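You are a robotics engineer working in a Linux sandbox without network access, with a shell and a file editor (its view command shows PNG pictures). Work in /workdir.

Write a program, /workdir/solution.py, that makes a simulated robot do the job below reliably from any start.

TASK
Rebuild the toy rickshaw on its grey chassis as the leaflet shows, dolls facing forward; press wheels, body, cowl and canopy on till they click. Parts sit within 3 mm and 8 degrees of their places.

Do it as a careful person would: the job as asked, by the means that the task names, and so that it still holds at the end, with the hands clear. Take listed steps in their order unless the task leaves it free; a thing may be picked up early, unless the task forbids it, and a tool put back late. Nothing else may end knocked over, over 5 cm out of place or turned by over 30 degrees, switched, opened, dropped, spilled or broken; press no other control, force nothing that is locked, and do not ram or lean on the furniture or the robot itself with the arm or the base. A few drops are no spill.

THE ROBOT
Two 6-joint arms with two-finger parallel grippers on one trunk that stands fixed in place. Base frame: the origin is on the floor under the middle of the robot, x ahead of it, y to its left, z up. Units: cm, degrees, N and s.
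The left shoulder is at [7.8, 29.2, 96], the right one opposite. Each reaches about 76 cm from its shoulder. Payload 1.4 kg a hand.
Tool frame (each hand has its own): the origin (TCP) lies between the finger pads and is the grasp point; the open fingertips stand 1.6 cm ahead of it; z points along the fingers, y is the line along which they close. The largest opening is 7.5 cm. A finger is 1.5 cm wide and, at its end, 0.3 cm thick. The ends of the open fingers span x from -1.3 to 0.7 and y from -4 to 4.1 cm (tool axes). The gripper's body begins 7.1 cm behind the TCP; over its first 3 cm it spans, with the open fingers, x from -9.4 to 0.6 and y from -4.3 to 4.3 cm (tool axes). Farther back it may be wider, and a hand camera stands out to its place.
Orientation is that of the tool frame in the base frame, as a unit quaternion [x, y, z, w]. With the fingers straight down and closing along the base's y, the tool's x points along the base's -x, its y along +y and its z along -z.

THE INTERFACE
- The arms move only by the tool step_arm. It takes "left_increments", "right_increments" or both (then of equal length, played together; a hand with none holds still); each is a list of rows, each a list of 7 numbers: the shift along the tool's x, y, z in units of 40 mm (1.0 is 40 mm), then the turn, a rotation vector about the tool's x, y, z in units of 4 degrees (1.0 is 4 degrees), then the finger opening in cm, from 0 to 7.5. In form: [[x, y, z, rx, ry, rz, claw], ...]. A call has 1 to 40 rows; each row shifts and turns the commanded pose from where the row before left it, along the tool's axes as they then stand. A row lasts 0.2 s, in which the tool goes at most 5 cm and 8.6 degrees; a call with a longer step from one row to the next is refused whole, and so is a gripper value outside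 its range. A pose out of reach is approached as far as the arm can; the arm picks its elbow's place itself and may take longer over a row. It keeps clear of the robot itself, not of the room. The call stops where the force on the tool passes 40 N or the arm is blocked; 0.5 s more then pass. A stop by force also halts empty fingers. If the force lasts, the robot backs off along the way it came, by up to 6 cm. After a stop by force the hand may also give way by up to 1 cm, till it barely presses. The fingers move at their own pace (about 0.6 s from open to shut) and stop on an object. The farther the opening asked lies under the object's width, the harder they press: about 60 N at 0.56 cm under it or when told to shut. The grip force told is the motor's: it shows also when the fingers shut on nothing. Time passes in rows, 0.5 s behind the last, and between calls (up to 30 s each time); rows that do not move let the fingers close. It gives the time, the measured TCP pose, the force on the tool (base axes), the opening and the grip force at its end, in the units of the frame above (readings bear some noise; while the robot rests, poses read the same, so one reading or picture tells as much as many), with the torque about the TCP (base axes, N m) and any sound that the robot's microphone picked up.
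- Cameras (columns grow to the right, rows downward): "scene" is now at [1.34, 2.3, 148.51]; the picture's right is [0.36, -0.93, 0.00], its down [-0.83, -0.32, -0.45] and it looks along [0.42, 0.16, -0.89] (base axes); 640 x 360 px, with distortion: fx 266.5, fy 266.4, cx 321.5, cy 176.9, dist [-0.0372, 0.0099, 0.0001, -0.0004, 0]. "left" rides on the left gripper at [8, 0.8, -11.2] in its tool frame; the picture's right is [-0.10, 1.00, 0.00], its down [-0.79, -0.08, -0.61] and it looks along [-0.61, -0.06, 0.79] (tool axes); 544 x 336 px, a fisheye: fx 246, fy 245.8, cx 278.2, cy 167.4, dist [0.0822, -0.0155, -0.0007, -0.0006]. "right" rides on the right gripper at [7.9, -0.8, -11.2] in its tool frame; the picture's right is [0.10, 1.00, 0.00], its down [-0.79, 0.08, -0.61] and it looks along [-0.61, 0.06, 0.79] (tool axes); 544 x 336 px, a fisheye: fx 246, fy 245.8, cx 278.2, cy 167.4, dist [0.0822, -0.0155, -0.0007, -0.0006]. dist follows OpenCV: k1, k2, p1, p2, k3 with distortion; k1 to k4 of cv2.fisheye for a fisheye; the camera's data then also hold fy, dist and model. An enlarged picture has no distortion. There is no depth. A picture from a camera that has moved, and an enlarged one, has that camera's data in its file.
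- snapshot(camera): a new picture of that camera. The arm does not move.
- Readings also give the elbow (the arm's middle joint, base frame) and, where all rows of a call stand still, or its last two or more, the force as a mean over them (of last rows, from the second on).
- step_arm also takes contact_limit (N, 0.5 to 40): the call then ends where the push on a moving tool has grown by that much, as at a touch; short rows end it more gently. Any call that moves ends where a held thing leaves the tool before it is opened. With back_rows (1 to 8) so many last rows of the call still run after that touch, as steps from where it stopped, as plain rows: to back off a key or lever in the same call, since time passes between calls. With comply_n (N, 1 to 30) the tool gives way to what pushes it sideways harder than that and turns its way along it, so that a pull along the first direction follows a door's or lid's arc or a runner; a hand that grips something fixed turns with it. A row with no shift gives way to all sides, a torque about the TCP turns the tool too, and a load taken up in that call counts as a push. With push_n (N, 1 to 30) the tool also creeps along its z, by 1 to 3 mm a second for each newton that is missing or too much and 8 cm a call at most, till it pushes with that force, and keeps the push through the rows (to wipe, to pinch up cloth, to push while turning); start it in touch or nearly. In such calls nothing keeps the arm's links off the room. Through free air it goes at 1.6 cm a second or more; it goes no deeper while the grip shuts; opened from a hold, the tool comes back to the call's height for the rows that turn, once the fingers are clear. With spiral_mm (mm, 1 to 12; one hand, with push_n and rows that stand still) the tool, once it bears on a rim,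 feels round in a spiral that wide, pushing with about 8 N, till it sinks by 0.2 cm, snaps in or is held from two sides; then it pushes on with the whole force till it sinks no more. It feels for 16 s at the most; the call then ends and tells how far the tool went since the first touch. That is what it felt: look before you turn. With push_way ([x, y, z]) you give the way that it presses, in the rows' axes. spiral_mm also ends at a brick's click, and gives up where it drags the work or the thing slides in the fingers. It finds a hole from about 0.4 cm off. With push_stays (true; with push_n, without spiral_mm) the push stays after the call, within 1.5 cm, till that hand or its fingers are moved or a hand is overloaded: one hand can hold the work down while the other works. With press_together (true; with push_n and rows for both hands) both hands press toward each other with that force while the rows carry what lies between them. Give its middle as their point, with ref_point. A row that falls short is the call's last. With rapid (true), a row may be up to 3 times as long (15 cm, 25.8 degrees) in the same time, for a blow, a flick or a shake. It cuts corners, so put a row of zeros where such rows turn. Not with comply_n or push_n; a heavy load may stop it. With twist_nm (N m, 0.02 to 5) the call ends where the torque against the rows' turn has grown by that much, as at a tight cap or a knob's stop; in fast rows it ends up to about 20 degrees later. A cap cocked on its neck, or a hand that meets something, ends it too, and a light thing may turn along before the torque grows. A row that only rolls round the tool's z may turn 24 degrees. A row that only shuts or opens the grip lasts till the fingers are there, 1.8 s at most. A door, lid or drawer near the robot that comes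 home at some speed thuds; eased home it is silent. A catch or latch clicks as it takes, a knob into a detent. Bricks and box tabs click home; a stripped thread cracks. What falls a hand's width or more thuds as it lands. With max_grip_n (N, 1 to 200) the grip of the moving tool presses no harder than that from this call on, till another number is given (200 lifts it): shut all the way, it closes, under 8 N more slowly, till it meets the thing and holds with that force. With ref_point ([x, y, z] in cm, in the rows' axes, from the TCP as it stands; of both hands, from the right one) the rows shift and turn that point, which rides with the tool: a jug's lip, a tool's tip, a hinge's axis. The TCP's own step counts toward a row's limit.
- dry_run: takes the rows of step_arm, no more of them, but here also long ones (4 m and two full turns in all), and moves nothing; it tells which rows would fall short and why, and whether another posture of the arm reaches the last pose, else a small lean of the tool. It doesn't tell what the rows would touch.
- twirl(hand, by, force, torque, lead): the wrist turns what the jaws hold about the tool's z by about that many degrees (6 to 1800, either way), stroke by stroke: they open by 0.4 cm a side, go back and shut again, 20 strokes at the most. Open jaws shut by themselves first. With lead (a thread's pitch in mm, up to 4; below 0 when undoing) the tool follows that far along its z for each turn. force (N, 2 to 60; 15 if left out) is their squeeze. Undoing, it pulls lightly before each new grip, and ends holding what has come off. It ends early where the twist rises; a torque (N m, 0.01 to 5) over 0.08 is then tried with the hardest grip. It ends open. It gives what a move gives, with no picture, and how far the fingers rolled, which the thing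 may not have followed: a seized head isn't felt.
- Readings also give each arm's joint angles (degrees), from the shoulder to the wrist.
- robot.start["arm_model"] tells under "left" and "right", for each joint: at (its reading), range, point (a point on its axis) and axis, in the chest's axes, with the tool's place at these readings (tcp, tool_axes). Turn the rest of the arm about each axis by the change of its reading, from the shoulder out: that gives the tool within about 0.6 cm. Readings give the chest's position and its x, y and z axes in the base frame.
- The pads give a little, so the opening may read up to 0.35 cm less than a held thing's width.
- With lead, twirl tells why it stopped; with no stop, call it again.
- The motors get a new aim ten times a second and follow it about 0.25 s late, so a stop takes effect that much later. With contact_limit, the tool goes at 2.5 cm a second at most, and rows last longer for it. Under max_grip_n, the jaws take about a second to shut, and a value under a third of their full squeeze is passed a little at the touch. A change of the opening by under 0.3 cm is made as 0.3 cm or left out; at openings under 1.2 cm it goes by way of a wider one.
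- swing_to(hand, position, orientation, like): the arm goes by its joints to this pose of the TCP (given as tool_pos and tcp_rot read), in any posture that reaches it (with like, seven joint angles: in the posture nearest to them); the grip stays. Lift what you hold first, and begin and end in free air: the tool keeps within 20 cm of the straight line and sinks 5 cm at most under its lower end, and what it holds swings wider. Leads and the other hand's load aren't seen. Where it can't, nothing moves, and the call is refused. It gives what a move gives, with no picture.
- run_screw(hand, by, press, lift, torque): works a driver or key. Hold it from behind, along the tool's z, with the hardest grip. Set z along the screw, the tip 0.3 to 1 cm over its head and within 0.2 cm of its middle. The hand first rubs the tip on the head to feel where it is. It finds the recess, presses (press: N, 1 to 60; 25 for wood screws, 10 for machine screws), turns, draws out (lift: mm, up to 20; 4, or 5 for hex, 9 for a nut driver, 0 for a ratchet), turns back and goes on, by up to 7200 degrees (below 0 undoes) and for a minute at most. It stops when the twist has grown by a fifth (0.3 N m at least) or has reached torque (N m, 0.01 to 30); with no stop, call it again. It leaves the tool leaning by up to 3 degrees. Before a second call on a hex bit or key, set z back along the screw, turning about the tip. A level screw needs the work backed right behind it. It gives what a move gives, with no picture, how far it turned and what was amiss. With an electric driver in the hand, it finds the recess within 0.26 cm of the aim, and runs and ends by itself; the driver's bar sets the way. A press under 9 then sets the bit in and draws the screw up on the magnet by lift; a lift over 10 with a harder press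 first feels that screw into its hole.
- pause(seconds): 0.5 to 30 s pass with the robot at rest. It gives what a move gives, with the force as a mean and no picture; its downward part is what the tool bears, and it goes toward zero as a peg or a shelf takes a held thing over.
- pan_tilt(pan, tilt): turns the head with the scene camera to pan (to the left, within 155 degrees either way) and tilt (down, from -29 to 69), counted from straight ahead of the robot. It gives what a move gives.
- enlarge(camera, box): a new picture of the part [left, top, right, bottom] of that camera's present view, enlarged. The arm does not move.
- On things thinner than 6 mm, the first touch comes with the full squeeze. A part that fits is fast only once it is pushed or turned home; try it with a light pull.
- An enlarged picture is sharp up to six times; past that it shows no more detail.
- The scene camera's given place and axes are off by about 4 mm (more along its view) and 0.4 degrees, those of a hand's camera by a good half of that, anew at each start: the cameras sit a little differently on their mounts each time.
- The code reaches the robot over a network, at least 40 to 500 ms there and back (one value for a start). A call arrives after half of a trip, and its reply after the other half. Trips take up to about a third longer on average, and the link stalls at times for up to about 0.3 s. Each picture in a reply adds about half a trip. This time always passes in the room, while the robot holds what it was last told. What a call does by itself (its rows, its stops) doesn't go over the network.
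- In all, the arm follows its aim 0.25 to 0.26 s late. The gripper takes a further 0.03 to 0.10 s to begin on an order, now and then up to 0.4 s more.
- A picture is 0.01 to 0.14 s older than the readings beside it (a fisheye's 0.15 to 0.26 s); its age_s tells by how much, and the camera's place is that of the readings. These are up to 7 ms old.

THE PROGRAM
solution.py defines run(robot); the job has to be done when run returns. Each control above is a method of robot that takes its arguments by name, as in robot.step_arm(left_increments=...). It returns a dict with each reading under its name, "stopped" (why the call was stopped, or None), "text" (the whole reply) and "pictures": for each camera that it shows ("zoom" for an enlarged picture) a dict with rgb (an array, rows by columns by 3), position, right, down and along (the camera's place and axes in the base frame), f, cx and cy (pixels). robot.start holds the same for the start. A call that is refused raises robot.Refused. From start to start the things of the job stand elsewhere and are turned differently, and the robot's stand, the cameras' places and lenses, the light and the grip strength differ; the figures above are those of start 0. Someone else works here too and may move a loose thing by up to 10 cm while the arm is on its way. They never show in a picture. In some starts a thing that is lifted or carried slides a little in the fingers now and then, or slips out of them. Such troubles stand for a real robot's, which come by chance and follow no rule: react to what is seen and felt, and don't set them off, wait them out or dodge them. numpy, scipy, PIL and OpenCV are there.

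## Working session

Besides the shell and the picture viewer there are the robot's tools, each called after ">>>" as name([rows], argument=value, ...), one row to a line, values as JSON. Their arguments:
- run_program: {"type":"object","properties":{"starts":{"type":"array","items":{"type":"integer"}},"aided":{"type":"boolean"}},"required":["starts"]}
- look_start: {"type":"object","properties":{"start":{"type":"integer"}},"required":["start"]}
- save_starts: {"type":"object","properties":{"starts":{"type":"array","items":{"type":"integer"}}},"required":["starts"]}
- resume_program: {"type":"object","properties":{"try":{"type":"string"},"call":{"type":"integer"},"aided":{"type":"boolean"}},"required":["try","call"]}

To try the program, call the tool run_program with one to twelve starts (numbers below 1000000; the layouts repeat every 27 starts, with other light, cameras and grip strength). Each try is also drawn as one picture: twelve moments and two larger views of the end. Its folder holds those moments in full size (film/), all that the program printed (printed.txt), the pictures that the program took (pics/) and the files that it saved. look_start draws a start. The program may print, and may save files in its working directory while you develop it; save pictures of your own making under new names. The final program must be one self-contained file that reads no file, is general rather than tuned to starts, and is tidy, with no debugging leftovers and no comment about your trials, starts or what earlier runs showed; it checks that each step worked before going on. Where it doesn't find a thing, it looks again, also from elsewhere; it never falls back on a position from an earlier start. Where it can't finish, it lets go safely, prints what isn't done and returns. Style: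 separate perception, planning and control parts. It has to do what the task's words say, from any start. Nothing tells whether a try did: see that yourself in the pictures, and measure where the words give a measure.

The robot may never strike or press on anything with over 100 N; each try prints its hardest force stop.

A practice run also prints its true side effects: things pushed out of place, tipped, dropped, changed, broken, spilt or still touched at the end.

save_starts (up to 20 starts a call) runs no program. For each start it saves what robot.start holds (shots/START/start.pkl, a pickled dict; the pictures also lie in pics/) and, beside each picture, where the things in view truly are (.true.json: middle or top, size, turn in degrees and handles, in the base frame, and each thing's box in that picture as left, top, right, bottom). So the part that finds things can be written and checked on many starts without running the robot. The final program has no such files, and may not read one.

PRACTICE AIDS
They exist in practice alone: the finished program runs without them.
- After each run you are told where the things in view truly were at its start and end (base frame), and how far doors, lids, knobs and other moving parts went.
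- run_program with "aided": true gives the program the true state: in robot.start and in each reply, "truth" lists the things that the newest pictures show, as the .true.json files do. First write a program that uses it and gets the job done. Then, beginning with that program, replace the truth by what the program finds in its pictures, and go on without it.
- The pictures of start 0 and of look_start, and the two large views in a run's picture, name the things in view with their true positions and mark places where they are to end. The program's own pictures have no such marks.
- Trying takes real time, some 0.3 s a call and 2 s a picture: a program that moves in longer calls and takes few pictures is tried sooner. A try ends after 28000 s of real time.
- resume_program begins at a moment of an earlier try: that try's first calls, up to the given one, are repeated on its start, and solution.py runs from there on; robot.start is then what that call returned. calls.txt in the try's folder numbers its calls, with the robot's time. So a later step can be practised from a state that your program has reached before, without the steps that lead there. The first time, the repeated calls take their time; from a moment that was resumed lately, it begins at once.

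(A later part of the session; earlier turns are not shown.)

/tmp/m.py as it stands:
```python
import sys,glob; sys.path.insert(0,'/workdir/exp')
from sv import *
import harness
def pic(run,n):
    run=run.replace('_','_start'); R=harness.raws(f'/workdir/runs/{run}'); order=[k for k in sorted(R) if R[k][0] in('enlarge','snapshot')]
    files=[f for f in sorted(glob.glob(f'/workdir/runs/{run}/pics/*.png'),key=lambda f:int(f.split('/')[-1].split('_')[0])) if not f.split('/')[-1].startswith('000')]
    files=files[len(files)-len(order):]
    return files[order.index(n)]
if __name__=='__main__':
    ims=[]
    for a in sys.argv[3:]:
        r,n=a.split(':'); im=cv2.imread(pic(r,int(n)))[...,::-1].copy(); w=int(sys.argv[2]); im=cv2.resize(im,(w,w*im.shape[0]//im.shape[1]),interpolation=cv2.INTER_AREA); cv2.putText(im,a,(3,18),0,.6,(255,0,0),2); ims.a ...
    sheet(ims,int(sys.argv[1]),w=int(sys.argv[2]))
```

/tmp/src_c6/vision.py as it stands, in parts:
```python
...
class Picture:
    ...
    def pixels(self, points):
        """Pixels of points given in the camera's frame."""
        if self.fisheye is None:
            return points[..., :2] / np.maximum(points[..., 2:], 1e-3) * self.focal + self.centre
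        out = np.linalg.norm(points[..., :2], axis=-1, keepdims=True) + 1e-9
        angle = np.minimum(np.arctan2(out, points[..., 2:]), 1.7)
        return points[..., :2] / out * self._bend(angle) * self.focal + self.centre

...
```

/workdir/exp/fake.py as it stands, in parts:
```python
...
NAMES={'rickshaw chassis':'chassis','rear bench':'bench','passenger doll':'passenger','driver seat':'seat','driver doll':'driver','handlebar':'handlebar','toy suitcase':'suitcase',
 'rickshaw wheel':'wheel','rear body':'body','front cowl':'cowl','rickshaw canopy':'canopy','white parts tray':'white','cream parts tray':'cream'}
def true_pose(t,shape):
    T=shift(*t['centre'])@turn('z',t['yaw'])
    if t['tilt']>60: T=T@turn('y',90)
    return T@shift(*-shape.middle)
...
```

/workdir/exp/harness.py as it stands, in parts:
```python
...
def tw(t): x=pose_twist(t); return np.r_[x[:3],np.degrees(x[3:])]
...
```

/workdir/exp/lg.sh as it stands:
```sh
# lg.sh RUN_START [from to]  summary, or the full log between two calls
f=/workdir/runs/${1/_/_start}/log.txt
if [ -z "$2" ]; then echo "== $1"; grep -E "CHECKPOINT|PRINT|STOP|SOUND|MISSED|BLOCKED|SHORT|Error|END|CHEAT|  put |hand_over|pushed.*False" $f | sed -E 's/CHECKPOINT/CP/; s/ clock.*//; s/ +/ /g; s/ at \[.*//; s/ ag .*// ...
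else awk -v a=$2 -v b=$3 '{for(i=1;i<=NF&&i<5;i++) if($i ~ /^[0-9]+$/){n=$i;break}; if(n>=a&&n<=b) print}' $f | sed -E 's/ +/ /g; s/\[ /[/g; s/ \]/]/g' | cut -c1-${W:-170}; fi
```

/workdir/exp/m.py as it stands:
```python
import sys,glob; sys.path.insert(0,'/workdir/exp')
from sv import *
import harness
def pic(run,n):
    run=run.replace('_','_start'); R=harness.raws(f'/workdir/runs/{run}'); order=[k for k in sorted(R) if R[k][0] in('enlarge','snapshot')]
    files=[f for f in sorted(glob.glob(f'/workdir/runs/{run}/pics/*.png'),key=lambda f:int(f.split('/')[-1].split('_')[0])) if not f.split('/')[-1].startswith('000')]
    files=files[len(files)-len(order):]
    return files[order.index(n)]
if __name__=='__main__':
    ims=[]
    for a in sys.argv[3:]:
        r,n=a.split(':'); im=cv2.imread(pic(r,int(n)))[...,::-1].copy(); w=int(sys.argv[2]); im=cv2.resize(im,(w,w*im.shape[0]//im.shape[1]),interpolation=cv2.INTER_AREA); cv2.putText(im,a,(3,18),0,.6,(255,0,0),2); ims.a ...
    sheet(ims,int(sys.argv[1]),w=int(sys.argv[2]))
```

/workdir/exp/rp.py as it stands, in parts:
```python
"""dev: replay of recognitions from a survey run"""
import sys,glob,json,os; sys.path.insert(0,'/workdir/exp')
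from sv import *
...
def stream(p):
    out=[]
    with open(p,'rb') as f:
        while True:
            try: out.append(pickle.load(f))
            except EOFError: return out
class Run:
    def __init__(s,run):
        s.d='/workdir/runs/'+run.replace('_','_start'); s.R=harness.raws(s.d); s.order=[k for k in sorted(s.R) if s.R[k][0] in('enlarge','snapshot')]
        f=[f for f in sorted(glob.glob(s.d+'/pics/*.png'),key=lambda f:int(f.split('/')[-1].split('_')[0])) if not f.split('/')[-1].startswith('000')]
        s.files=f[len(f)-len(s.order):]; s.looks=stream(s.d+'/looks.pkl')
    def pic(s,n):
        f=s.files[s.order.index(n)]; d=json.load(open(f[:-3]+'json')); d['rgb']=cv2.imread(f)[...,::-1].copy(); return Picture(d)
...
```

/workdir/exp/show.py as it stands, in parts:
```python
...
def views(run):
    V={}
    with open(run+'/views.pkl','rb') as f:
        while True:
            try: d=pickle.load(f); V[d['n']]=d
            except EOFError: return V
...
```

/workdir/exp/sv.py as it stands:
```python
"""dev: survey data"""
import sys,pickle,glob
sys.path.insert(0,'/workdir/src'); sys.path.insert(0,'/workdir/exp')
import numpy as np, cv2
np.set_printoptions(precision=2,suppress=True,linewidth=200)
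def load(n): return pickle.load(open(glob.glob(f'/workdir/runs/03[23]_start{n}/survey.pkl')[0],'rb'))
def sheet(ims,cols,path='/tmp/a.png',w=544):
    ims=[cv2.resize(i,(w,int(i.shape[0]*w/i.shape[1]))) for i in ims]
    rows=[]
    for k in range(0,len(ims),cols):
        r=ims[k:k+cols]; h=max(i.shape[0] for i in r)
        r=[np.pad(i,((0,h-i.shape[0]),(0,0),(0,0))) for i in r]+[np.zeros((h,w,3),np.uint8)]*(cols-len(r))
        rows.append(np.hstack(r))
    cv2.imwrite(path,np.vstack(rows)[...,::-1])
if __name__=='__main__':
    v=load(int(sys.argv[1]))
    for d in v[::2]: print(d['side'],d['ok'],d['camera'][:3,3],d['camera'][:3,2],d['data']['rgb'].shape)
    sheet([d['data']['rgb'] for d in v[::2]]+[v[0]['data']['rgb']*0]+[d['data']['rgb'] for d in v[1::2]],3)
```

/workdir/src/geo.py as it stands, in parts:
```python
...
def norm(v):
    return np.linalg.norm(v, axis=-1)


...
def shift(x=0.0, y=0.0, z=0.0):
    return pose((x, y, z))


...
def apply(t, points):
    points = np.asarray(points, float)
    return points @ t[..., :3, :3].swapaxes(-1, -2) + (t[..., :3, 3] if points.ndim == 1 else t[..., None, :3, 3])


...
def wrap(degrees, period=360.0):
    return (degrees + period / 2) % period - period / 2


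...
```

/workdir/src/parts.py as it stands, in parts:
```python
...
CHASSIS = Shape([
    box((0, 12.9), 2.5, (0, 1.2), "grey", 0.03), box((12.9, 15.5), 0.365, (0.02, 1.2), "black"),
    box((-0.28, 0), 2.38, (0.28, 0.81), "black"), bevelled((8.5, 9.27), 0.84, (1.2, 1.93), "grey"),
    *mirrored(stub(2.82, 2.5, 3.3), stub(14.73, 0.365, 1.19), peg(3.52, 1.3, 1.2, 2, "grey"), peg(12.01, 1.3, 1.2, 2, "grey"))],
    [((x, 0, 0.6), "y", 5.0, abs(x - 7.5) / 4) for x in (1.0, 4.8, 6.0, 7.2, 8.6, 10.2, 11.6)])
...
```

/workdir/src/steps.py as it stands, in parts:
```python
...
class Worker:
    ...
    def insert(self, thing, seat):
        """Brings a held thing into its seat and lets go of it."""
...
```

>>> run_program(starts=[0,1,2,3,4,6], aided=true)

```text
start 0: the program ran to its end; ended at 1267 s after 837 calls; force stops 0; side effects: none; picture: runs/037_start0/film.png
truly, at the start (base frame, cm): rickshaw chassis middle [34.5, 14.9, 75.0], turned -17.0 degrees; rear bench middle [48.3, 48.0, 76.4], turned -82.0 degrees; passenger doll middle [49.4, 40.1, 76.4], turned -82.0 degrees; driver seat middle [39.2, 0.0, 76.0], turned -91.0 degrees; driver doll middle [34.3, -22.9, 76.4], turned 77.0 degrees; handlebar middle [52.2, -5.7, 74.9], turned -90.0 degrees; toy suitcase middle [43.2, -23.0, 75.2], turned 90.0 degrees; rickshaw wheel middle [36.7, 57.9, 74.9], turned -82.0 degrees; rickshaw wheel middle [37.7, 51.0, 74.9], turned -82.0 degrees; rickshaw wheel middle [38.7, 44.0, 74.9], turned -82.0 degrees; rickshaw wheel middle [39.8, 37.1, 74.9], turned -82.0 degrees; rear body middle [46.8, 57.5, 76.0], turned -82.0 degrees; front cowl middle [49.4, -1.5, 75.7], turned -91.0 degrees; rickshaw canopy middle [49.1, -17.0, 77.6], turned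 -91.0 degrees; white parts tray middle [44.2, -11.2, 74.8], turned -91.0 degrees; cream parts tray middle [44.0, 48.4, 74.7], turned -82.0 degrees
truly, at the end (base frame, cm): rickshaw chassis middle [32.5, 10.8, 76.0], turned -178.0 degrees; rear bench middle [38.2, 11.0, 79.1], turned -178.0 degrees; passenger doll middle [49.4, 40.1, 76.4], turned -82.0 degrees; driver seat middle [31.4, 10.7, 77.8], turned -178.0 degrees; driver doll middle [34.3, -22.9, 76.4], turned 77.0 degrees; handlebar middle [52.2, -5.7, 74.9], turned -90.0 degrees; toy suitcase middle [43.2, -23.0, 75.2], turned 90.0 degrees; rickshaw wheel middle [25.4, 11.5, 75.7], turned 2.0 degrees; rickshaw wheel middle [25.5, 9.5, 75.7], turned 3.0 degrees; rickshaw wheel middle [37.3, 7.9, 75.7], turned 2.0 degrees; rear body middle [36.6, 10.9, 77.8], turned -178.0 degrees; front cowl middle [27.0, 10.5, 77.6], turned -177.0 degrees; rickshaw canopy middle [49.1, -17.0, 77.6], turned -91.0 degrees; cream parts tray middle [44.0, 48.4, 74.7], turned -82.0 degrees; white parts tray middle [44.2, -11.2, 74.8], turned -91.0 degrees

start 1: the program ran to its end; ended at 950 s after 677 calls; force stops 0; side effects: auto canopy is still touched; picture: runs/037_start1/film.png
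truly, at the start (base frame, cm): rickshaw chassis middle [43.3, 0.7, 75.0], turned -69.0 degrees; rear bench middle [59.9, 30.2, 76.4], turned -72.0 degrees; passenger doll middle [62.4, 22.6, 76.4], turned -72.0 degrees; driver seat middle [47.8, -14.9, 76.0], turned -93.0 degrees; driver doll middle [51.7, -25.6, 76.4], turned 43.0 degrees; handlebar middle [66.3, -20.1, 74.5], turned -92.0 degrees; toy suitcase middle [44.3, -32.2, 75.2], turned 169.0 degrees; rickshaw wheel middle [46.8, 38.1, 74.9], turned -72.0 degrees; rickshaw wheel middle [49.0, 31.4, 74.9], turned -72.0 degrees; rickshaw wheel middle [51.2, 24.8, 74.9], turned -72.0 degrees; rickshaw wheel middle [53.4, 18.1, 74.9], turned -72.0 degrees; rear body middle [56.9, 39.4, 76.0], turned -72.0 degrees; front cowl middle [57.9, -16.7, 75.7], turned -93.0 degrees; rickshaw canopy middle [57.2, -32.2, 77.6], turned -93.0 degrees; white parts tray middle [52.4, -26.3, 74.8], turned -93.0 degrees; cream parts tray middle [55.6, 29.9, 74.7], turned -72.0 degrees
truly, at the end (base frame, cm): rickshaw chassis middle [40.2, 1.3, 76.0], turned -81.0 degrees; rear bench middle [39.4, 6.8, 79.1], turned -81.0 degrees; passenger doll middle [39.5, 6.4, 80.4], turned -81.0 degrees; driver seat middle [40.3, 0.2, 77.8], turned -81.0 degrees; driver doll middle [40.4, 0.1, 80.2], turned -82.0 degrees; handlebar middle [40.8, -2.0, 79.3], turned -80.0 degrees; toy suitcase middle [42.8, -32.7, 75.2], turned 172.0 degrees; rickshaw wheel middle [40.3, -5.8, 75.7], turned 99.0 degrees; rickshaw wheel middle [42.3, -5.5, 75.7], turned 99.0 degrees; rickshaw wheel middle [36.4, 5.5, 75.7], turned 99.0 degrees; rickshaw wheel middle [42.5, 6.5, 75.7], turned 99.0 degrees; rear body middle [39.5, 5.4, 77.8], turned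 -81.0 degrees; front cowl middle [41.0, -4.1, 77.5], turned -81.0 degrees; rickshaw canopy middle [43.7, -5.5, 91.4], turned -101.0 degrees; white parts tray middle [50.5, -26.4, 74.8], turned -90.0 degrees; rickshaw leaflet middle [78.5, -24.2, 87.3], turned -96.0 degrees

start 2: the program ran to its end; ended at 1438 s after 1088 calls; force stops 0; side effects: none; picture: runs/037_start2/film.png
truly, at the start (base frame, cm): rickshaw chassis middle [54.4, 16.6, 75.0], turned -177.0 degrees; rear bench middle [55.1, 48.2, 76.4], turned -93.0 degrees; passenger doll middle [54.7, 40.2, 76.4], turned -93.0 degrees; driver seat middle [41.7, 2.8, 76.0], turned -91.0 degrees; driver doll middle [54.8, -3.6, 76.4], turned -3.0 degrees; handlebar middle [60.6, -10.3, 75.3], turned 164.0 degrees; toy suitcase middle [41.4, -18.3, 75.2], turned -91.0 degrees; rickshaw wheel middle [45.4, 53.2, 74.9], turned -93.0 degrees; rickshaw wheel middle [45.0, 46.3, 74.9], turned -93.0 degrees; rickshaw wheel middle [44.6, 39.3, 74.9], turned -93.0 degrees; rear body middle [55.7, 57.8, 76.0], turned -93.0 degrees; front cowl middle [51.9, 1.3, 75.7], turned -91.0 degrees; rickshaw canopy middle [49.2, -12.7, 77.6], turned 102.0 degrees; cream parts tray middle [51.0, 49.4, 74.7], turned -93.0 degrees; white parts tray middle [46.7, -8.4, 74.8], turned -91.0 degrees
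truly, at the end (base frame, cm): rickshaw chassis middle [38.5, 22.4, 76.0], turned -113.0 degrees; rear bench middle [40.7, 27.6, 79.1], turned -113.0 degrees; passenger doll middle [40.6, 27.3, 80.4], turned -112.0 degrees; driver seat middle [38.1, 21.4, 77.8], turned -112.0 degrees; driver doll middle [38.0, 21.3, 80.2], turned -113.0 degrees; handlebar middle [37.4, 19.8, 79.8], turned -134.0 degrees; toy suitcase middle [39.6, 25.2, 85.3], turned 66.0 degrees; rickshaw wheel middle [34.9, 16.2, 75.7], turned 54.0 degrees; rickshaw wheel middle [36.7, 15.5, 75.7], turned 67.0 degrees; rickshaw wheel middle [43.2, 25.6, 75.7], turned -113.0 degrees; rear body middle [40.1, 26.2, 77.8], turned -113.0 degrees; front cowl middle [36.4, 17.3, 77.6], turned -112.0 degrees; rickshaw canopy middle [39.0, 23.6, 82.1], turned -113.0 degrees; cream parts tray middle [51.0, 49.4, 74.7], turned -93.0 degrees; white parts tray middle [46.7, -8.4, 74.8], turned -91.0 degrees

start 3: the program ran to its end; ended at 1122 s after 866 calls; force stops 0; side effects: none; picture: runs/037_start3/film.png
truly, at the start (base frame, cm): rickshaw chassis middle [49.1, 14.6, 75.0], turned 33.0 degrees; rear bench middle [63.6, 39.1, 76.4], turned -92.0 degrees; passenger doll middle [63.3, 31.1, 76.4], turned -92.0 degrees; driver seat middle [52.4, -7.9, 76.0], turned -93.0 degrees; driver doll middle [72.4, -21.3, 76.0], turned -57.0 degrees; handlebar middle [66.4, -26.4, 75.7], turned 50.0 degrees; toy suitcase middle [49.2, -16.7, 75.2], turned -18.0 degrees; rickshaw wheel middle [53.9, 50.9, 74.9], turned -92.0 degrees; rickshaw wheel middle [53.7, 43.9, 74.9], turned -92.0 degrees; rickshaw wheel middle [53.5, 36.9, 74.9], turned -92.0 degrees; rickshaw wheel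 middle [53.3, 29.9, 74.9], turned -92.0 degrees; rear body middle [63.8, 48.8, 76.0], turned -92.0 degrees; front cowl middle [62.5, -9.8, 75.7], turned -93.0 degrees; rickshaw canopy middle [48.0, -31.0, 77.5], turned -106.0 degrees; white parts tray middle [57.0, -19.3, 74.8], turned -93.0 degrees
truly, at the end (base frame, cm): rickshaw chassis middle [48.6, 11.2, 76.0], turned -102.0 degrees; rear bench middle [49.7, 16.8, 79.1], turned -101.0 degrees; passenger doll middle [49.5, 16.4, 80.4], turned -101.0 degrees; driver seat middle [48.4, 10.1, 77.8], turned -102.0 degrees; driver doll middle [48.4, 10.0, 80.2], turned -100.0 degrees; handlebar middle [47.8, 7.8, 79.4], turned 93.0 degrees; toy suitcase middle [49.2, 14.2, 85.3], turned -101.0 degrees; rickshaw wheel middle [46.2, 4.5, 75.7], turned 78.0 degrees; rickshaw wheel middle [48.1, 4.1, 75.7], turned 78.0 degrees; rickshaw wheel middle [46.5, 16.4, 75.7], turned -102.0 degrees; rear body middle [49.4, 15.2, 77.8], turned -101.0 degrees; front cowl middle [47.4, 5.8, 77.6], turned -102.0 degrees; rickshaw canopy middle [48.8, 12.5, 82.1], turned -102.0 degrees; cream parts tray middle [59.4, 40.3, 74.7], turned -92.0 degrees; white parts tray middle [57.0, -19.3, 74.8], turned -93.0 degrees

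start 4: the program ran to its end; ended at 1252 s after 963 calls; force stops 0; side effects: none; picture: runs/037_start4/film.png
truly, at the start (base frame, cm): rickshaw chassis middle [50.2, 14.2, 75.0], turned 122.0 degrees; rear bench middle [50.6, 46.3, 76.4], turned -80.0 degrees; passenger doll middle [51.9, 38.4, 76.4], turned -80.0 degrees; driver seat middle [37.7, -0.4, 76.0], turned -90.0 degrees; driver doll middle [57.6, -12.6, 76.0], turned 25.0 degrees; handlebar middle [40.1, -23.0, 75.7], turned 132.0 degrees; toy suitcase middle [36.5, -9.4, 75.2], turned -23.0 degrees; rickshaw wheel middle [38.8, 55.9, 74.9], turned -80.0 degrees; rickshaw wheel middle [40.0, 49.0, 74.9], turned -80.0 degrees; rickshaw wheel middle [41.2, 42.1, 74.9], turned -80.0 degrees; rickshaw wheel middle [42.3, 35.2, 74.9], turned -80.0 degrees; rear body middle [49.0, 55.8, 76.0], turned -80.0 degrees; front cowl middle [47.9, -1.7, 75.7], turned -90.0 degrees; rickshaw canopy middle [48.5, -15.0, 77.6], turned 81.0 degrees; cream parts tray middle [46.3, 46.6, 74.7], turned -80.0 degrees; white parts tray middle [42.9, -11.5, 74.8], turned -90.0 degrees
truly, at the end (base frame, cm): rickshaw chassis middle [37.5, 17.0, 76.0], turned 58.0 degrees; rear bench middle [34.5, 12.2, 79.1], turned 58.0 degrees; passenger doll middle [34.8, 12.6, 80.4], turned 60.0 degrees; driver seat middle [38.1, 17.9, 77.8], turned 58.0 degrees; driver doll middle [38.1, 18.0, 80.2], turned 57.0 degrees; handlebar middle [58.9, 7.1, 74.5], turned -12.0 degrees; toy suitcase middle [35.9, 14.4, 85.3], turned -122.0 degrees; rickshaw wheel middle [42.1, 22.4, 75.7], turned -122.0 degrees; rickshaw wheel middle [40.5, 23.4, 75.7], turned -122.0 degrees; rickshaw wheel middle [37.6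, 11.3, 75.7], turned 58.0 degrees; rickshaw wheel middle [32.4, 14.6, 75.7], turned -122.0 degrees; rear body middle [35.3, 13.4, 77.8], turned 58.0 degrees; front cowl middle [40.5, 21.6, 77.6], turned 57.0 degrees; rickshaw canopy middle [36.8, 15.8, 82.1], turned 58.0 degrees; cream parts tray middle [46.3, 46.6, 74.7], turned -80.0 degrees; white parts tray middle [42.9, -11.5, 74.8], turned -90.0 degrees

start 6: the program ran to its end; ended at 987 s after 651 calls; force stops 0; side effects: none; picture: runs/037_start6/film.png
truly, at the start (base frame, cm): rickshaw chassis middle [34.5, 15.0, 75.0], turned 35.0 degrees; rear bench middle [50.2, 40.2, 76.4], turned -90.0 degrees; passenger doll middle [50.2, 32.2, 76.4], turned -90.0 degrees; driver seat middle [37.7, -7.4, 76.0], turned -89.0 degrees; driver doll middle [41.1, -17.8, 76.4], turned -134.0 degrees; handlebar middle [55.5, -26.0, 74.5], turned -90.0 degrees; toy suitcase middle [33.8, -30.0, 75.2], turned -92.0 degrees; rickshaw wheel middle [40.1, 51.6, 74.9], turned -90.0 degrees; rickshaw wheel middle [40.1, 44.6, 74.9], turned -90.0 degrees; rickshaw wheel middle [40.2, 37.6, 74.9], turned -90.0 degrees; rickshaw wheel middle [40.2, 30.6, 74.9], turned -90.0 degrees; rear body middle [50.1, 49.8, 76.0], turned -90.0 degrees; front cowl middle [47.9, -8.6, 75.7], turned -89.0 degrees; rickshaw canopy middle [47.4, -19.4, 77.6], turned 90.0 degrees; white parts tray middle [43.0, -18.5, 74.8], turned -89.0 degrees; rickshaw leaflet middle [67.0, -11.8, 87.3], turned -91.0 degrees
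truly, at the end (base frame, cm): rickshaw chassis middle [30.9, 8.0, 76.0], turned 60.0 degrees; rear bench middle [28.0, 3.1, 79.1], turned 60.0 degrees; passenger doll middle [50.2, 32.2, 76.4], turned -90.0 degrees; driver seat middle [31.3, 8.9, 77.8], turned 60.0 degrees; driver doll middle [41.1, -17.8, 76.4], turned -134.0 degrees; handlebar middle [26.9, -5.6, 74.5], turned -172.0 degrees; toy suitcase middle [33.8, -30.0, 75.2], turned -92.0 degrees; rickshaw wheel middle [31.1, 2.3, 75.7], turned 60.0 degrees; rickshaw wheel middle [25.8, 5.4, 75.7], turned -120.0 degrees; rear body middle [28.8, 4.3, 77.8], turned 60.0 degrees; front cowl middle [33.6, 12.7, 77.6], turned 60.0 degrees; rickshaw canopy middle [47.4, -19.4, 77.6], turned 90.0 degrees; cream parts tray middle [46.0, 41.2, 74.7], turned -90.0 degrees; white parts tray middle [43.0, -18.5, 74.8], turned -89.0 degrees
```

```bash
cd /workdir; for s in 0 1 2; do L=420 W=60 bash exp/lg.sh 037_$s; done
```

```text
== 037_0

CP look_around call 0 | see 74 r handlebar MISSED
CP mount_wheel_1 call 103 | SOUND 151 snap
CP mount_wheel_2 call 155 | SOUND 195 snap
CP mount_wheel_3 call 199 | put 199 chassis right w 5.0 | SOUND 266 snap
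CP mount_wheel_4 call 270 | BLOCKED 279 left [-0.27 -0.1 -0.14 0.25 -0.12 -0.31] [-0.6  | SOUND 317 snap
CP stand_the_chassis_on_its_wheels call 321 | put 321 chassis right w 5.0
CP mount_the_body call 333 | see 335 l body MISSED |!! 335  the body is not where it was
CP mount_the_body call 335 | SOUND 390 snap
CP mount_the_cowl call 394 | SOUND 426 snap
CP mount_the_seat call 430
CP mount_the_bench call 466 |!! 519  the bench does not sit right
CP mount_the_bench call 519 | see 521 l bench MISSED |!! 521  the bench is not where it was
CP mount_the_bench call 521 | see 531 l handlebar MISSED |!! 596  the bench is not found
CP mount_the_bench call 596 |!! 656  the bench is not found
CP mount_the_bench call 656 |!! 717  the bench is not found
CP mount_the_bench call 717 | see 745 l handlebar MISSED |!! 781  the bench is not found
CP mount_the_bench call 781 |!! 835  the bench is not found |!! 837 Not done: mount the bench, mount the handlebar, mount |END 837 1266.9 456

== 037_1

CP look_around call 0
CP mount_wheel_1 call 60 | BLOCKED 66 right [-0.21 0.04 -0.26 -0.65 -0.11 -0.28] [2.3  | SOUND 105 snap
CP mount_wheel_2 call 109 | SOUND 150 snap
CP mount_wheel_3 call 154 | put 154 chassis right w 5.01 | BLOCKED 170 right [-0.06 0.04 -0.13 0.05 -0.21 0.01] [1. 2. | see 186 l chassis MISSED | SOUND 221 snap
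CP mount_wheel_4 call 225 | SOUND 270 snap
CP stand_the_chassis_on_its_wheels call 274 | put 274 chassis right w 5.01
CP mount_the_body call 285 | SOUND 326 snap
CP mount_the_cowl call 330 | SOUND 365 snap
CP mount_the_seat call 369
CP mount_the_bench call 400
CP mount_the_handlebar call 436 |!! 446  the handlebar was not gripped as planned
CP mount_the_handlebar call 446 | put 456 handlebar right w 3.36 | BLOCKED 473 right [-0.05 0.05 -0.06 0.14 -0.03 0.14] [ 1. -
CP mount_the_driver call 500 | put 513 driver right w 1.75
CP mount_the_passenger call 559 | put 573 passenger left w 1.77
CP mount_the_canopy call 625 |!! 625  no grasp of the canopy will do
CP mount_the_canopy call 625 |!! 632  no grasp of the canopy will do
CP mount_the_canopy call 632 | SHORT 633 out of reach, approached as far as the arm can: r | hand_over 662 canopy left w 5.65 | see 664 r canopy MISSED |!! 664  the left hand has no free way
CP mount_the_canopy call 664 | hand_over 664 canopy left w 5.65 | see 666 r canopy MISSED | see 668 l canopy MISSED | see 668 l tool_right MISSED | see 669 r canopy MISSED | see 671 l canopy MISSED |!! 677  the canopy was not gripped as planned
CP mount_the_canopy call 677 | hand_over 677 canopy left w 5.65 |!! 677  the right hand has no free way
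CP mount_the_canopy call 677 | hand_over 677 canopy left w 5.65 |!! 677  the right hand has no free way
CP mount_the_canopy call 677 | hand_over 677 canopy left w 5.65 |!! 677  the right hand has no free way |!! 677 Clearing the left hand: the left hand has no free way | hand_over 677 canopy left w 5.65 |!! 677 Clearing the right hand: the right hand has no free w |!! 677 Not done: mount the canopy, mount the suitcase |END 677 949.9 252

== 037_2

CP look_around call 0
CP mount_wheel_1 call 112 | put 121 chassis left w 5.02 | SOUND 182 snap
CP mount_wheel_2 call 186 | SOUND 230 snap
CP mount_wheel_3 call 234 | put 234 chassis right w 4.99 | put 256 chassis left w 5.02 | put 277 chassis right w 4.99 | SOUND 343 snap
CP mount_wheel_4 call 347 | SOUND 390 snap
CP stand_the_chassis_on_its_wheels call 394 | put 394 chassis right w 4.99 | BLOCKED 399 right [ 0.25 0.04 0.19 -0.17 0.23 0.04] [ 1.1 1
CP mount_the_body call 405 | pushed 476 False | pushed 529 False | pushed 585 False | pushed 640 False | pushed 701 False | pushed 723 False | SOUND 750 snap
CP mount_the_cowl call 754 | SOUND 783 snap
CP mount_the_seat call 787
CP mount_the_bench call 819
CP mount_the_handlebar call 864 | see 902 r bench MISSED
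CP mount_the_driver call 903
CP mount_the_passenger call 947
CP mount_the_canopy call 990 | see 993 l block MISSED | SOUND 1047 snap
CP mount_the_suitcase call 1051 | see 1063 r chassis MISSED | see 1063 r seat MISSED | see 1063 r driver MISSED | see 1063 r bench MISSED | see 1063 r passenger MISSED | see 1063 r handlebar MISSED |!! 1088 The rickshaw is built. |END 1088 1438.3 222
```

```bash
cd /workdir; for s in 3 4 6; do L=520 W=60 bash exp/lg.sh 037_$s | grep -vE "^CP [a-z_0-9]+ call [0-9]+( \| (SOUND [0-9]+ snap|put [0-9a-z. ]+))*$"; done; grep -h SEATED runs/037_start[1234]/log.txt | grep -E "handlebar|bench|driver" | sed -E 's/ +/ /g; s/truth.*rel/rel/' | cut -c1-120
```

```text
== 037_3

CP mount_wheel_1 call 88 | see 90 r chassis MISSED |!! 90  the chassis is not where it was
CP mount_wheel_2 call 167 | STOP 213 stopped in row 1 (right hand): the arm was blocked | pushed 214 False | SOUND 247 snap
CP mount_the_suitcase call 807 | SHORT 821 out of reach, approached as far as the arm can: r | SHORT 822 out of reach, approached as far as the arm can: r | SHORT 823 out of reach, approached as far as the arm can: r | SHORT 824 out of reach, approached as far as the arm can: r |!! 824  the left hand was stopped on its way
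CP mount_the_suitcase call 824 | SHORT 825 out of reach, approached as far as the arm can: r | SHORT 826 out of reach, approached as far as the arm can: r | SHORT 827 out of reach, approached as far as the arm can: r | SHORT 828 out of reach, approached as far as the arm can: r | SHORT 829 out of reach, approached as far as the arm can: r | SHORT 834 out of reach, approached as far as the arm can: r | see 838 r block MISSED | see 845 r handlebar MISSED |!! 866 The rickshaw is built. |END 866 1122.1 218

== 037_4

CP look_around call 0 | see 73 l block MISSED
CP mount_wheel_3 call 209 | hand_over 209 chassis left w 5.0 | put 223 chassis left w 5.0 | SOUND 298 snap
CP stand_the_chassis_on_its_wheels call 357 | hand_over 357 chassis left w 5.0 | see 363 r tool_left MISSED | put 371 chassis left w 5.01
CP mount_the_bench call 505 | STOP 530 stopped in row 2 (left hand): the force on the too | BLOCKED 531 left [-0.01 -0.1 -1.38 0.13 -0.14 0.1 ] [ 1.9 - | STOP 542 stopped in row 2 (left hand): the force on the too | BLOCKED 543 left [ 0.12 -0.06 -1.43 -0.31 0.11 0.46] [ 1. -
CP mount_the_handlebar call 575 | SHORT 595 out of reach, approached as far as the arm can: r | BLOCKED 596 left [-0.67 -0.1 -0.65 0.04 -0.05 -0.31] [-0.9  | SHORT 600 out of reach, approached as far as the arm can: r | BLOCKED 601 left [-0.5 -0.01 -0.42 0.21 0.26 -0.31] [-0.4 0 | SHORT 605 out of reach, approached as far as the arm can: r | BLOCKED 606 left [-0.49 -0.01 -0.41 0.09 0.19 -0.22] [0.1 0 | SHORT 610 out of reach, approached as far as the arm can: r | SHORT 611 out of reach, approached as far as the arm
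CP mount_the_handlebar call 632 | SHORT 639 out of reach, approached as far as the arm can: r | SHORT 640 out of reach, approached as far as the arm can: r | BLOCKED 640 left [-0.72 -0.03 -0.9 0.22 -0.2 0.09] [-0.4 -1 | SHORT 641 out of reach, approached as far as the arm can: r | SHORT 644 out of reach, approached as far as the arm can: r | BLOCKED 645 left [-0.72 0. -0.91 0.28 -0.25 0.14] [-0.2 -0. | SHORT 646 out of reach, approached as far as the arm can: r | SHORT 649 out of reach, approached as far as the arm
CP mount_the_handlebar call 676 | see 689 r block MISSED | SHORT 713 out of reach, approached as far as the arm can: r
CP mount_the_canopy call 810 | BLOCKED 850 right [-0.16 0.01 -0.26 0.27 -0.31 -0.1 ] [-1.4 | BLOCKED 880 right [ 0.02 0.01 0.11 0.16 -0.05 0.1 ] [-0.2 - | SOUND 912 snap
CP mount_the_suitcase call 916 | see 919 l block MISSED | see 932 r handlebar MISSED |!! 963 The rickshaw is built. |END 963 1251.5 193

== 037_6

CP look_around call 0 | see 75 r block MISSED
CP mount_the_handlebar call 514 | put 524 handlebar right w 0.73 |!! 537  the handlebar is not where it was
CP mount_the_handlebar call 537 |!! 553  the handlebar is not where it was
CP mount_the_handlebar call 553 |!! 578  the handlebar is not where it was
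CP mount_the_handlebar call 578 |!! 597  the handlebar is not where it was
CP mount_the_handlebar call 597 |!! 615  the handlebar is not where it was
CP mount_the_handlebar call 615 |!! 632  the handlebar is not where it was
CP mount_the_handlebar call 632 |!! 649  the handlebar is not where it was |!! 651 Not done: mount the handlebar, mount the driver, moun |END 651 986.5 255

 SEATED 436 bench seen [ 0.04 0.06 -0. 0.07 -0.16 -0.05] rel [ 2.32 -0.01 2.08]
 SEATED 500 handlebar seen [ 0.04 -0.04 0.01 -0.02 -0.23 0.31] rel [10.96 0.08 3.83]
 SEATED 559 driver seen [-0.03 0.04 0. 0.28 -0.32 0.04] rel [8.83 0.01 3.16]
 SEATED 864 bench seen [-0.01 0.04 0.01 -0.23 0.18 -0.14] rel [2.31 0.09 2.08]
 SEATED 903 handlebar seen [-0.01 -0.01 0.02 0.15 0.11 -0.48] rel [10.97 0.01 3.93]
 SEATED 947 driver seen [-0. 0.02 -0. -0.07 -0.1 0.22] rel [8.78 0.06 3.16]
 SEATED 571 bench seen [ 0.05 0.01 0. 0.32 0.05 -0.19] rel [2.4 0.03 2.08]
 SEATED 606 handlebar seen [ 0.05 -0.01 0.01 -0.08 -0. 0.26] rel [10.96 -0.02 3.93]
 SEATED 675 driver seen [-0.01 0.03 0. -0.17 -0.16 0.6 ] rel [8.83 0.01 3.16]
 SEATED 575 bench seen [ 0.01 -0.04 -0. 0.19 0.37 0.03] rel [ 2.35 -0.12 2.08]
 SEATED 715 handlebar seen [-0.04 -0.02 0.01 0.01 -0.09 -0.08] rel [11.11 0. 3.93]
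 SEATED 763 driver seen [-0.01 -0.01 0. -0.03 -0.12 -0.64] rel [ 8.83 -0.08 3.16]
```

```bash
cd /workdir; cat > exp/tr.py <<'E'
"""tr.py RUN_START NAME [from]: changes of the true pose of a part relative to the chassis"""
import sys; sys.path.insert(0,'/workdir/exp')
from rp import *
d='/workdir/runs/'+sys.argv[1].replace('_','_start'); name=sys.argv[2]; last=None; ln=0
for v in stream(d+'/views.pkl'):
    T={NAMES.get(t['name']):t for t in v['truth'] or []}
    if v['n']<int(sys.argv[3]) or name not in T or 'chassis' not in T: continue
    a,c=T[name],T['chassis']; now=np.r_[apply(inv(true_pose(c,CHASSIS)),np.array(a['centre'])),wrap(a['yaw']-c['yaw'],180),a['tilt'],c['tilt']]
    if last is None or np.abs((now-last)/[.13,.13,.13,1.5,1.5,1.5]).max()>1: print(f"(same till {ln}) {v['n']}",now.round(1),end=' | '); last=now
    ln=v['n']
print()
E
python exp/tr.py 037_2 handlebar 902; python exp/tr.py 037_3 handlebar 605; python exp/tr.py 037_4 handlebar 714; python exp/tr.py 037_1 handlebar 499; for s in 2 3 4; do grep -E "CHECKPOINT mount_the_(dr|pa|ca|su)" runs/037_start$s/log.txt | awk '{printf "%s ",$4}'; echo; done
```

```text
(same till 0) 902 [11.   0.   4.4  0.   0.   0. ] | (same till 1019) 1025 [11.   0.1  4.4 -9.   0.   0. ] | (same till 1026) 1029 [ 10.4   0.1   4.8 -26.   35.    0. ] | (same till 1035) 1036 [ 10.4   0.    4.8 -24.   36.    0. ] | (same till 1036) 1054 [ 10.4   0.    4.8 -22.   37.    0. ] | 
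(same till 0) 605 [11.  -0.   4.4  1.   0.   0. ] | (same till 771) 777 [11.1 -0.   4.4 11.   0.   0. ] | (same till 777) 778 [10.9 -0.2  4.5 15.  17.   0. ] | (same till 784) 810 [11.1 -0.1  4.4 15.   0.   0. ] | 
(same till 0) 714 [11.1  0.   4.4  0.   0.   0. ] | (same till 868) 874 [ 10.9 -23.3  -0.5 -70.   90.    0. ] | (same till 894) 900 [ 11.2 -23.5  -0.5 -69.   90.    0. ] | (same till 901) 919 [ 10.6 -23.4  -0.5 -70.   90.    0. ] | 
(same till 0) 499 [11.   0.1  4.3  1.   0.   0. ] | 
903 947 990 1051 
606 675 742 807 824 
715 763 810 916 
```

```bash
cd /workdir; W=150 bash exp/lg.sh 037_2 1016 1030 | grep -v "see .* \(seat\|bench\|driver\|passenger\)"; python exp/m.py 4 380 037_2:1018 037_2:1019 037_2:1025 037_2:1026 037_3:770 037_3:771 037_3:777 037_3:778 2>&1 | tail -2
```

```text
 see 1018 l chassis ag 0.78 0.75 0.73 ext 36 sur 0.4 [-0. -0. -0.01 -0.02 0.01 -0.04]
 see 1018 l canopy ag 0.84 0.86 0.86 ext 37 sur 0.7 [0. -0. 0. 0.03 -0.01 0.03]
 see 1019 r chassis ag 0.68 0.65 0.66 ext 63 sur 0.6 [-0.01 -0.01 0. -0.02 0.01 -0.02]
 see 1019 r canopy ag 0.78 0.78 0.78 ext 47 sur 0.5 [0. -0.01 -0.01 0.02 -0. -0.03]
 see 1025 l chassis ag 0.74 0.69 0.69 ext 36 sur 1.3 [0.2 0.08 0. 0.05 -0.21 -1.28]
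 see 1025 l canopy ag 0.68 0.85 0.83 ext 36 sur 0.8 [-0.01 0. 0.04 0.06 0.67 0.05]
 see 1026 r chassis ag 0.63 0.63 0.63 ext 59 sur 0.8 [-0.02 -0.01 0. 0.04 0.12 -0.04]
 see 1026 r canopy ag 0.80 0.83 0.83 ext 46 sur 1.0 [-0. 0.01 -0.03 0.08 0.02 0.01]
 see 1029 l chassis ag 0.70 0.67 0.67 0.69 ext 36 sur 3.9 [0. 0.17 0.01 0.14 -0.1 0.94]
 see 1029 l canopy ag 0.84 0.83 0.82 ext 35 sur 0.8 [0.01 0. 0.01 0.05 0.02 0.02]
 see 1030 r chassis ag 0.65 0.66 0.64 ext 58 sur 2.4 [-0.04 0.07 -0.01 0.1 0.08 0.22]
 see 1030 r canopy ag 0.83 0.85 0.86 ext 45 sur 1.4 [-0.02 0.02 -0. 0.1 -0.08 0.05]
```

View /tmp/a.png

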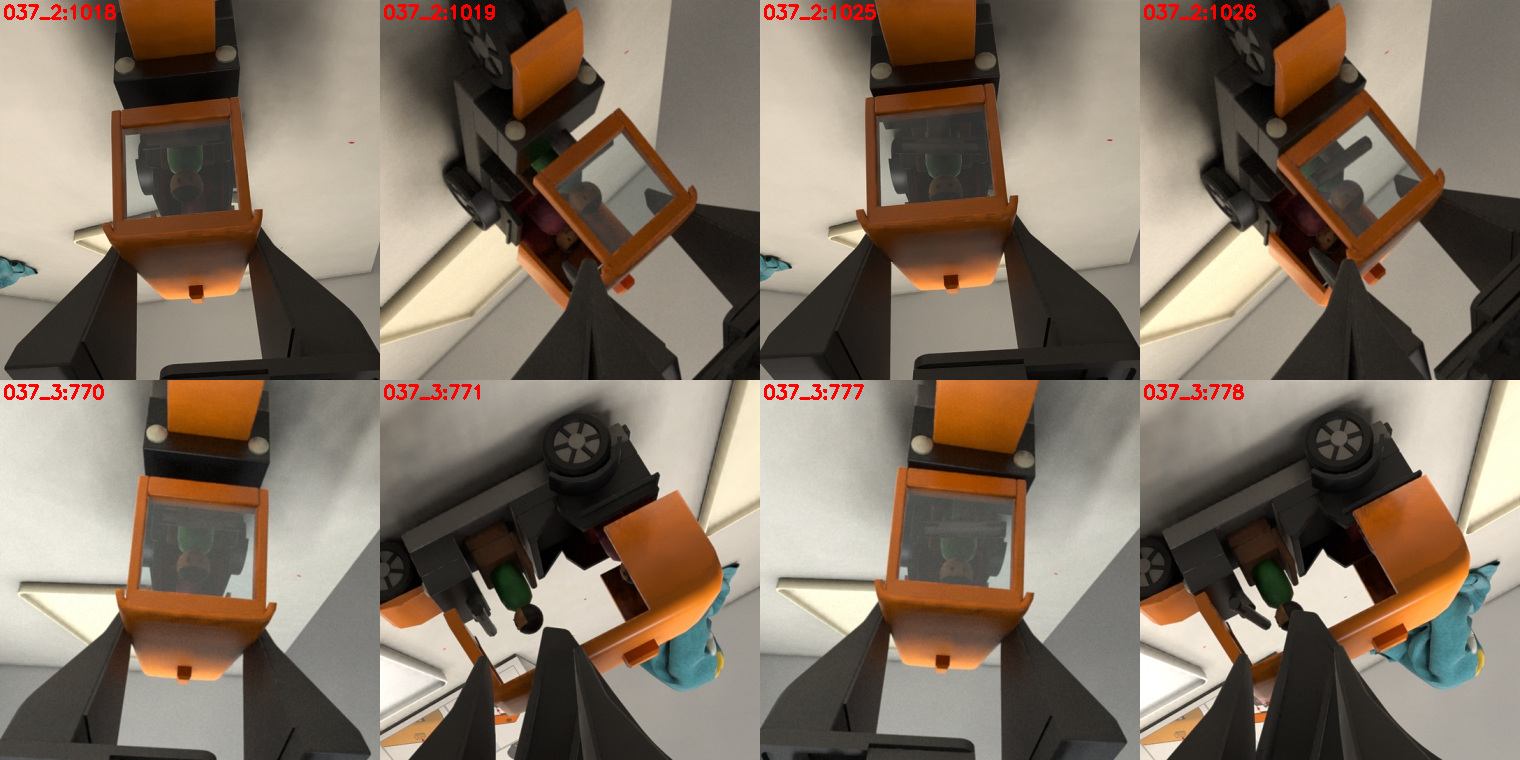

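```bash
cd /workdir; cat > /tmp/z.py <<'E'
import sys; sys.path.insert(0,'/workdir/exp')
from rp import *
ims=[]
for a in sys.argv[2:]:
    r,n=a.split(':'); n=int(n); R=Run(r); v=[v for v in stream(R.d+'/views.pkl') if v['n']==n][-1]; pic=R.pic(n); P=dict(v['placed'])
    c=pic.pixels(apply(P['chassis'],eval(sys.argv[1]))); k=375/(5.5*pic.focal[0]/norm(P['chassis'][:3,3]))
    im=cv2.warpAffine(pic.rgb,np.array([[k,0,187-k*c[0]],[0,k,187-k*c[1]]]),(375,375),flags=cv2.INTER_CUBIC)
    im=(255*(im/255)**.6).astype(np.uint8); cv2.putText(im,a,(3,16),0,.5,(255,0,0),1); ims.append(im)
    if 'canopy' in P: print(a,harness.tw(inv(P['chassis']@shift(6.33,0,3.9))@P['canopy']))
sheet(ims,4,w=375)
E
cp /tmp/z.py exp/z.py; python /tmp/z.py "(11.5,0,5)" 037_3:771 037_3:778 037_3:784 037_4:868 037_4:867 037_4:875 037_2:1026 037_2:1030 2>&1 | tail -9; W=130 bash exp/lg.sh 037_4 845 875 | grep -v "see " | head
```

```text
037_3:771 [-0.23 -0.01  1.17 -0.09 -0.22  0.25]
037_3:778 [-0.03  0.05  0.25 -0.84  0.08  1.92]
037_3:784 [-0.04 -0.04  0.24  0.03 -0.36  0.63]
037_4:868 [-0.09  0.06  0.97  0.28 -0.18  0.29]
037_4:867 [-0.1   0.07  0.96  0.31 -0.11  0.3 ]
037_4:875 [-0.11  0.04  0.37 -0.24  0.19  0.6 ]
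037_2:1026 [-0.18  0.09  0.3   0.04  0.9   1.31]
037_2:1030 [-0.03 -0.1   0.26 -0.   -0.02 -1.21]
 BLOCKED 850 right [-0.16 0.01 -0.26 0.27 -0.31 -0.1] [-1.4 -0.8 -0.3]
```

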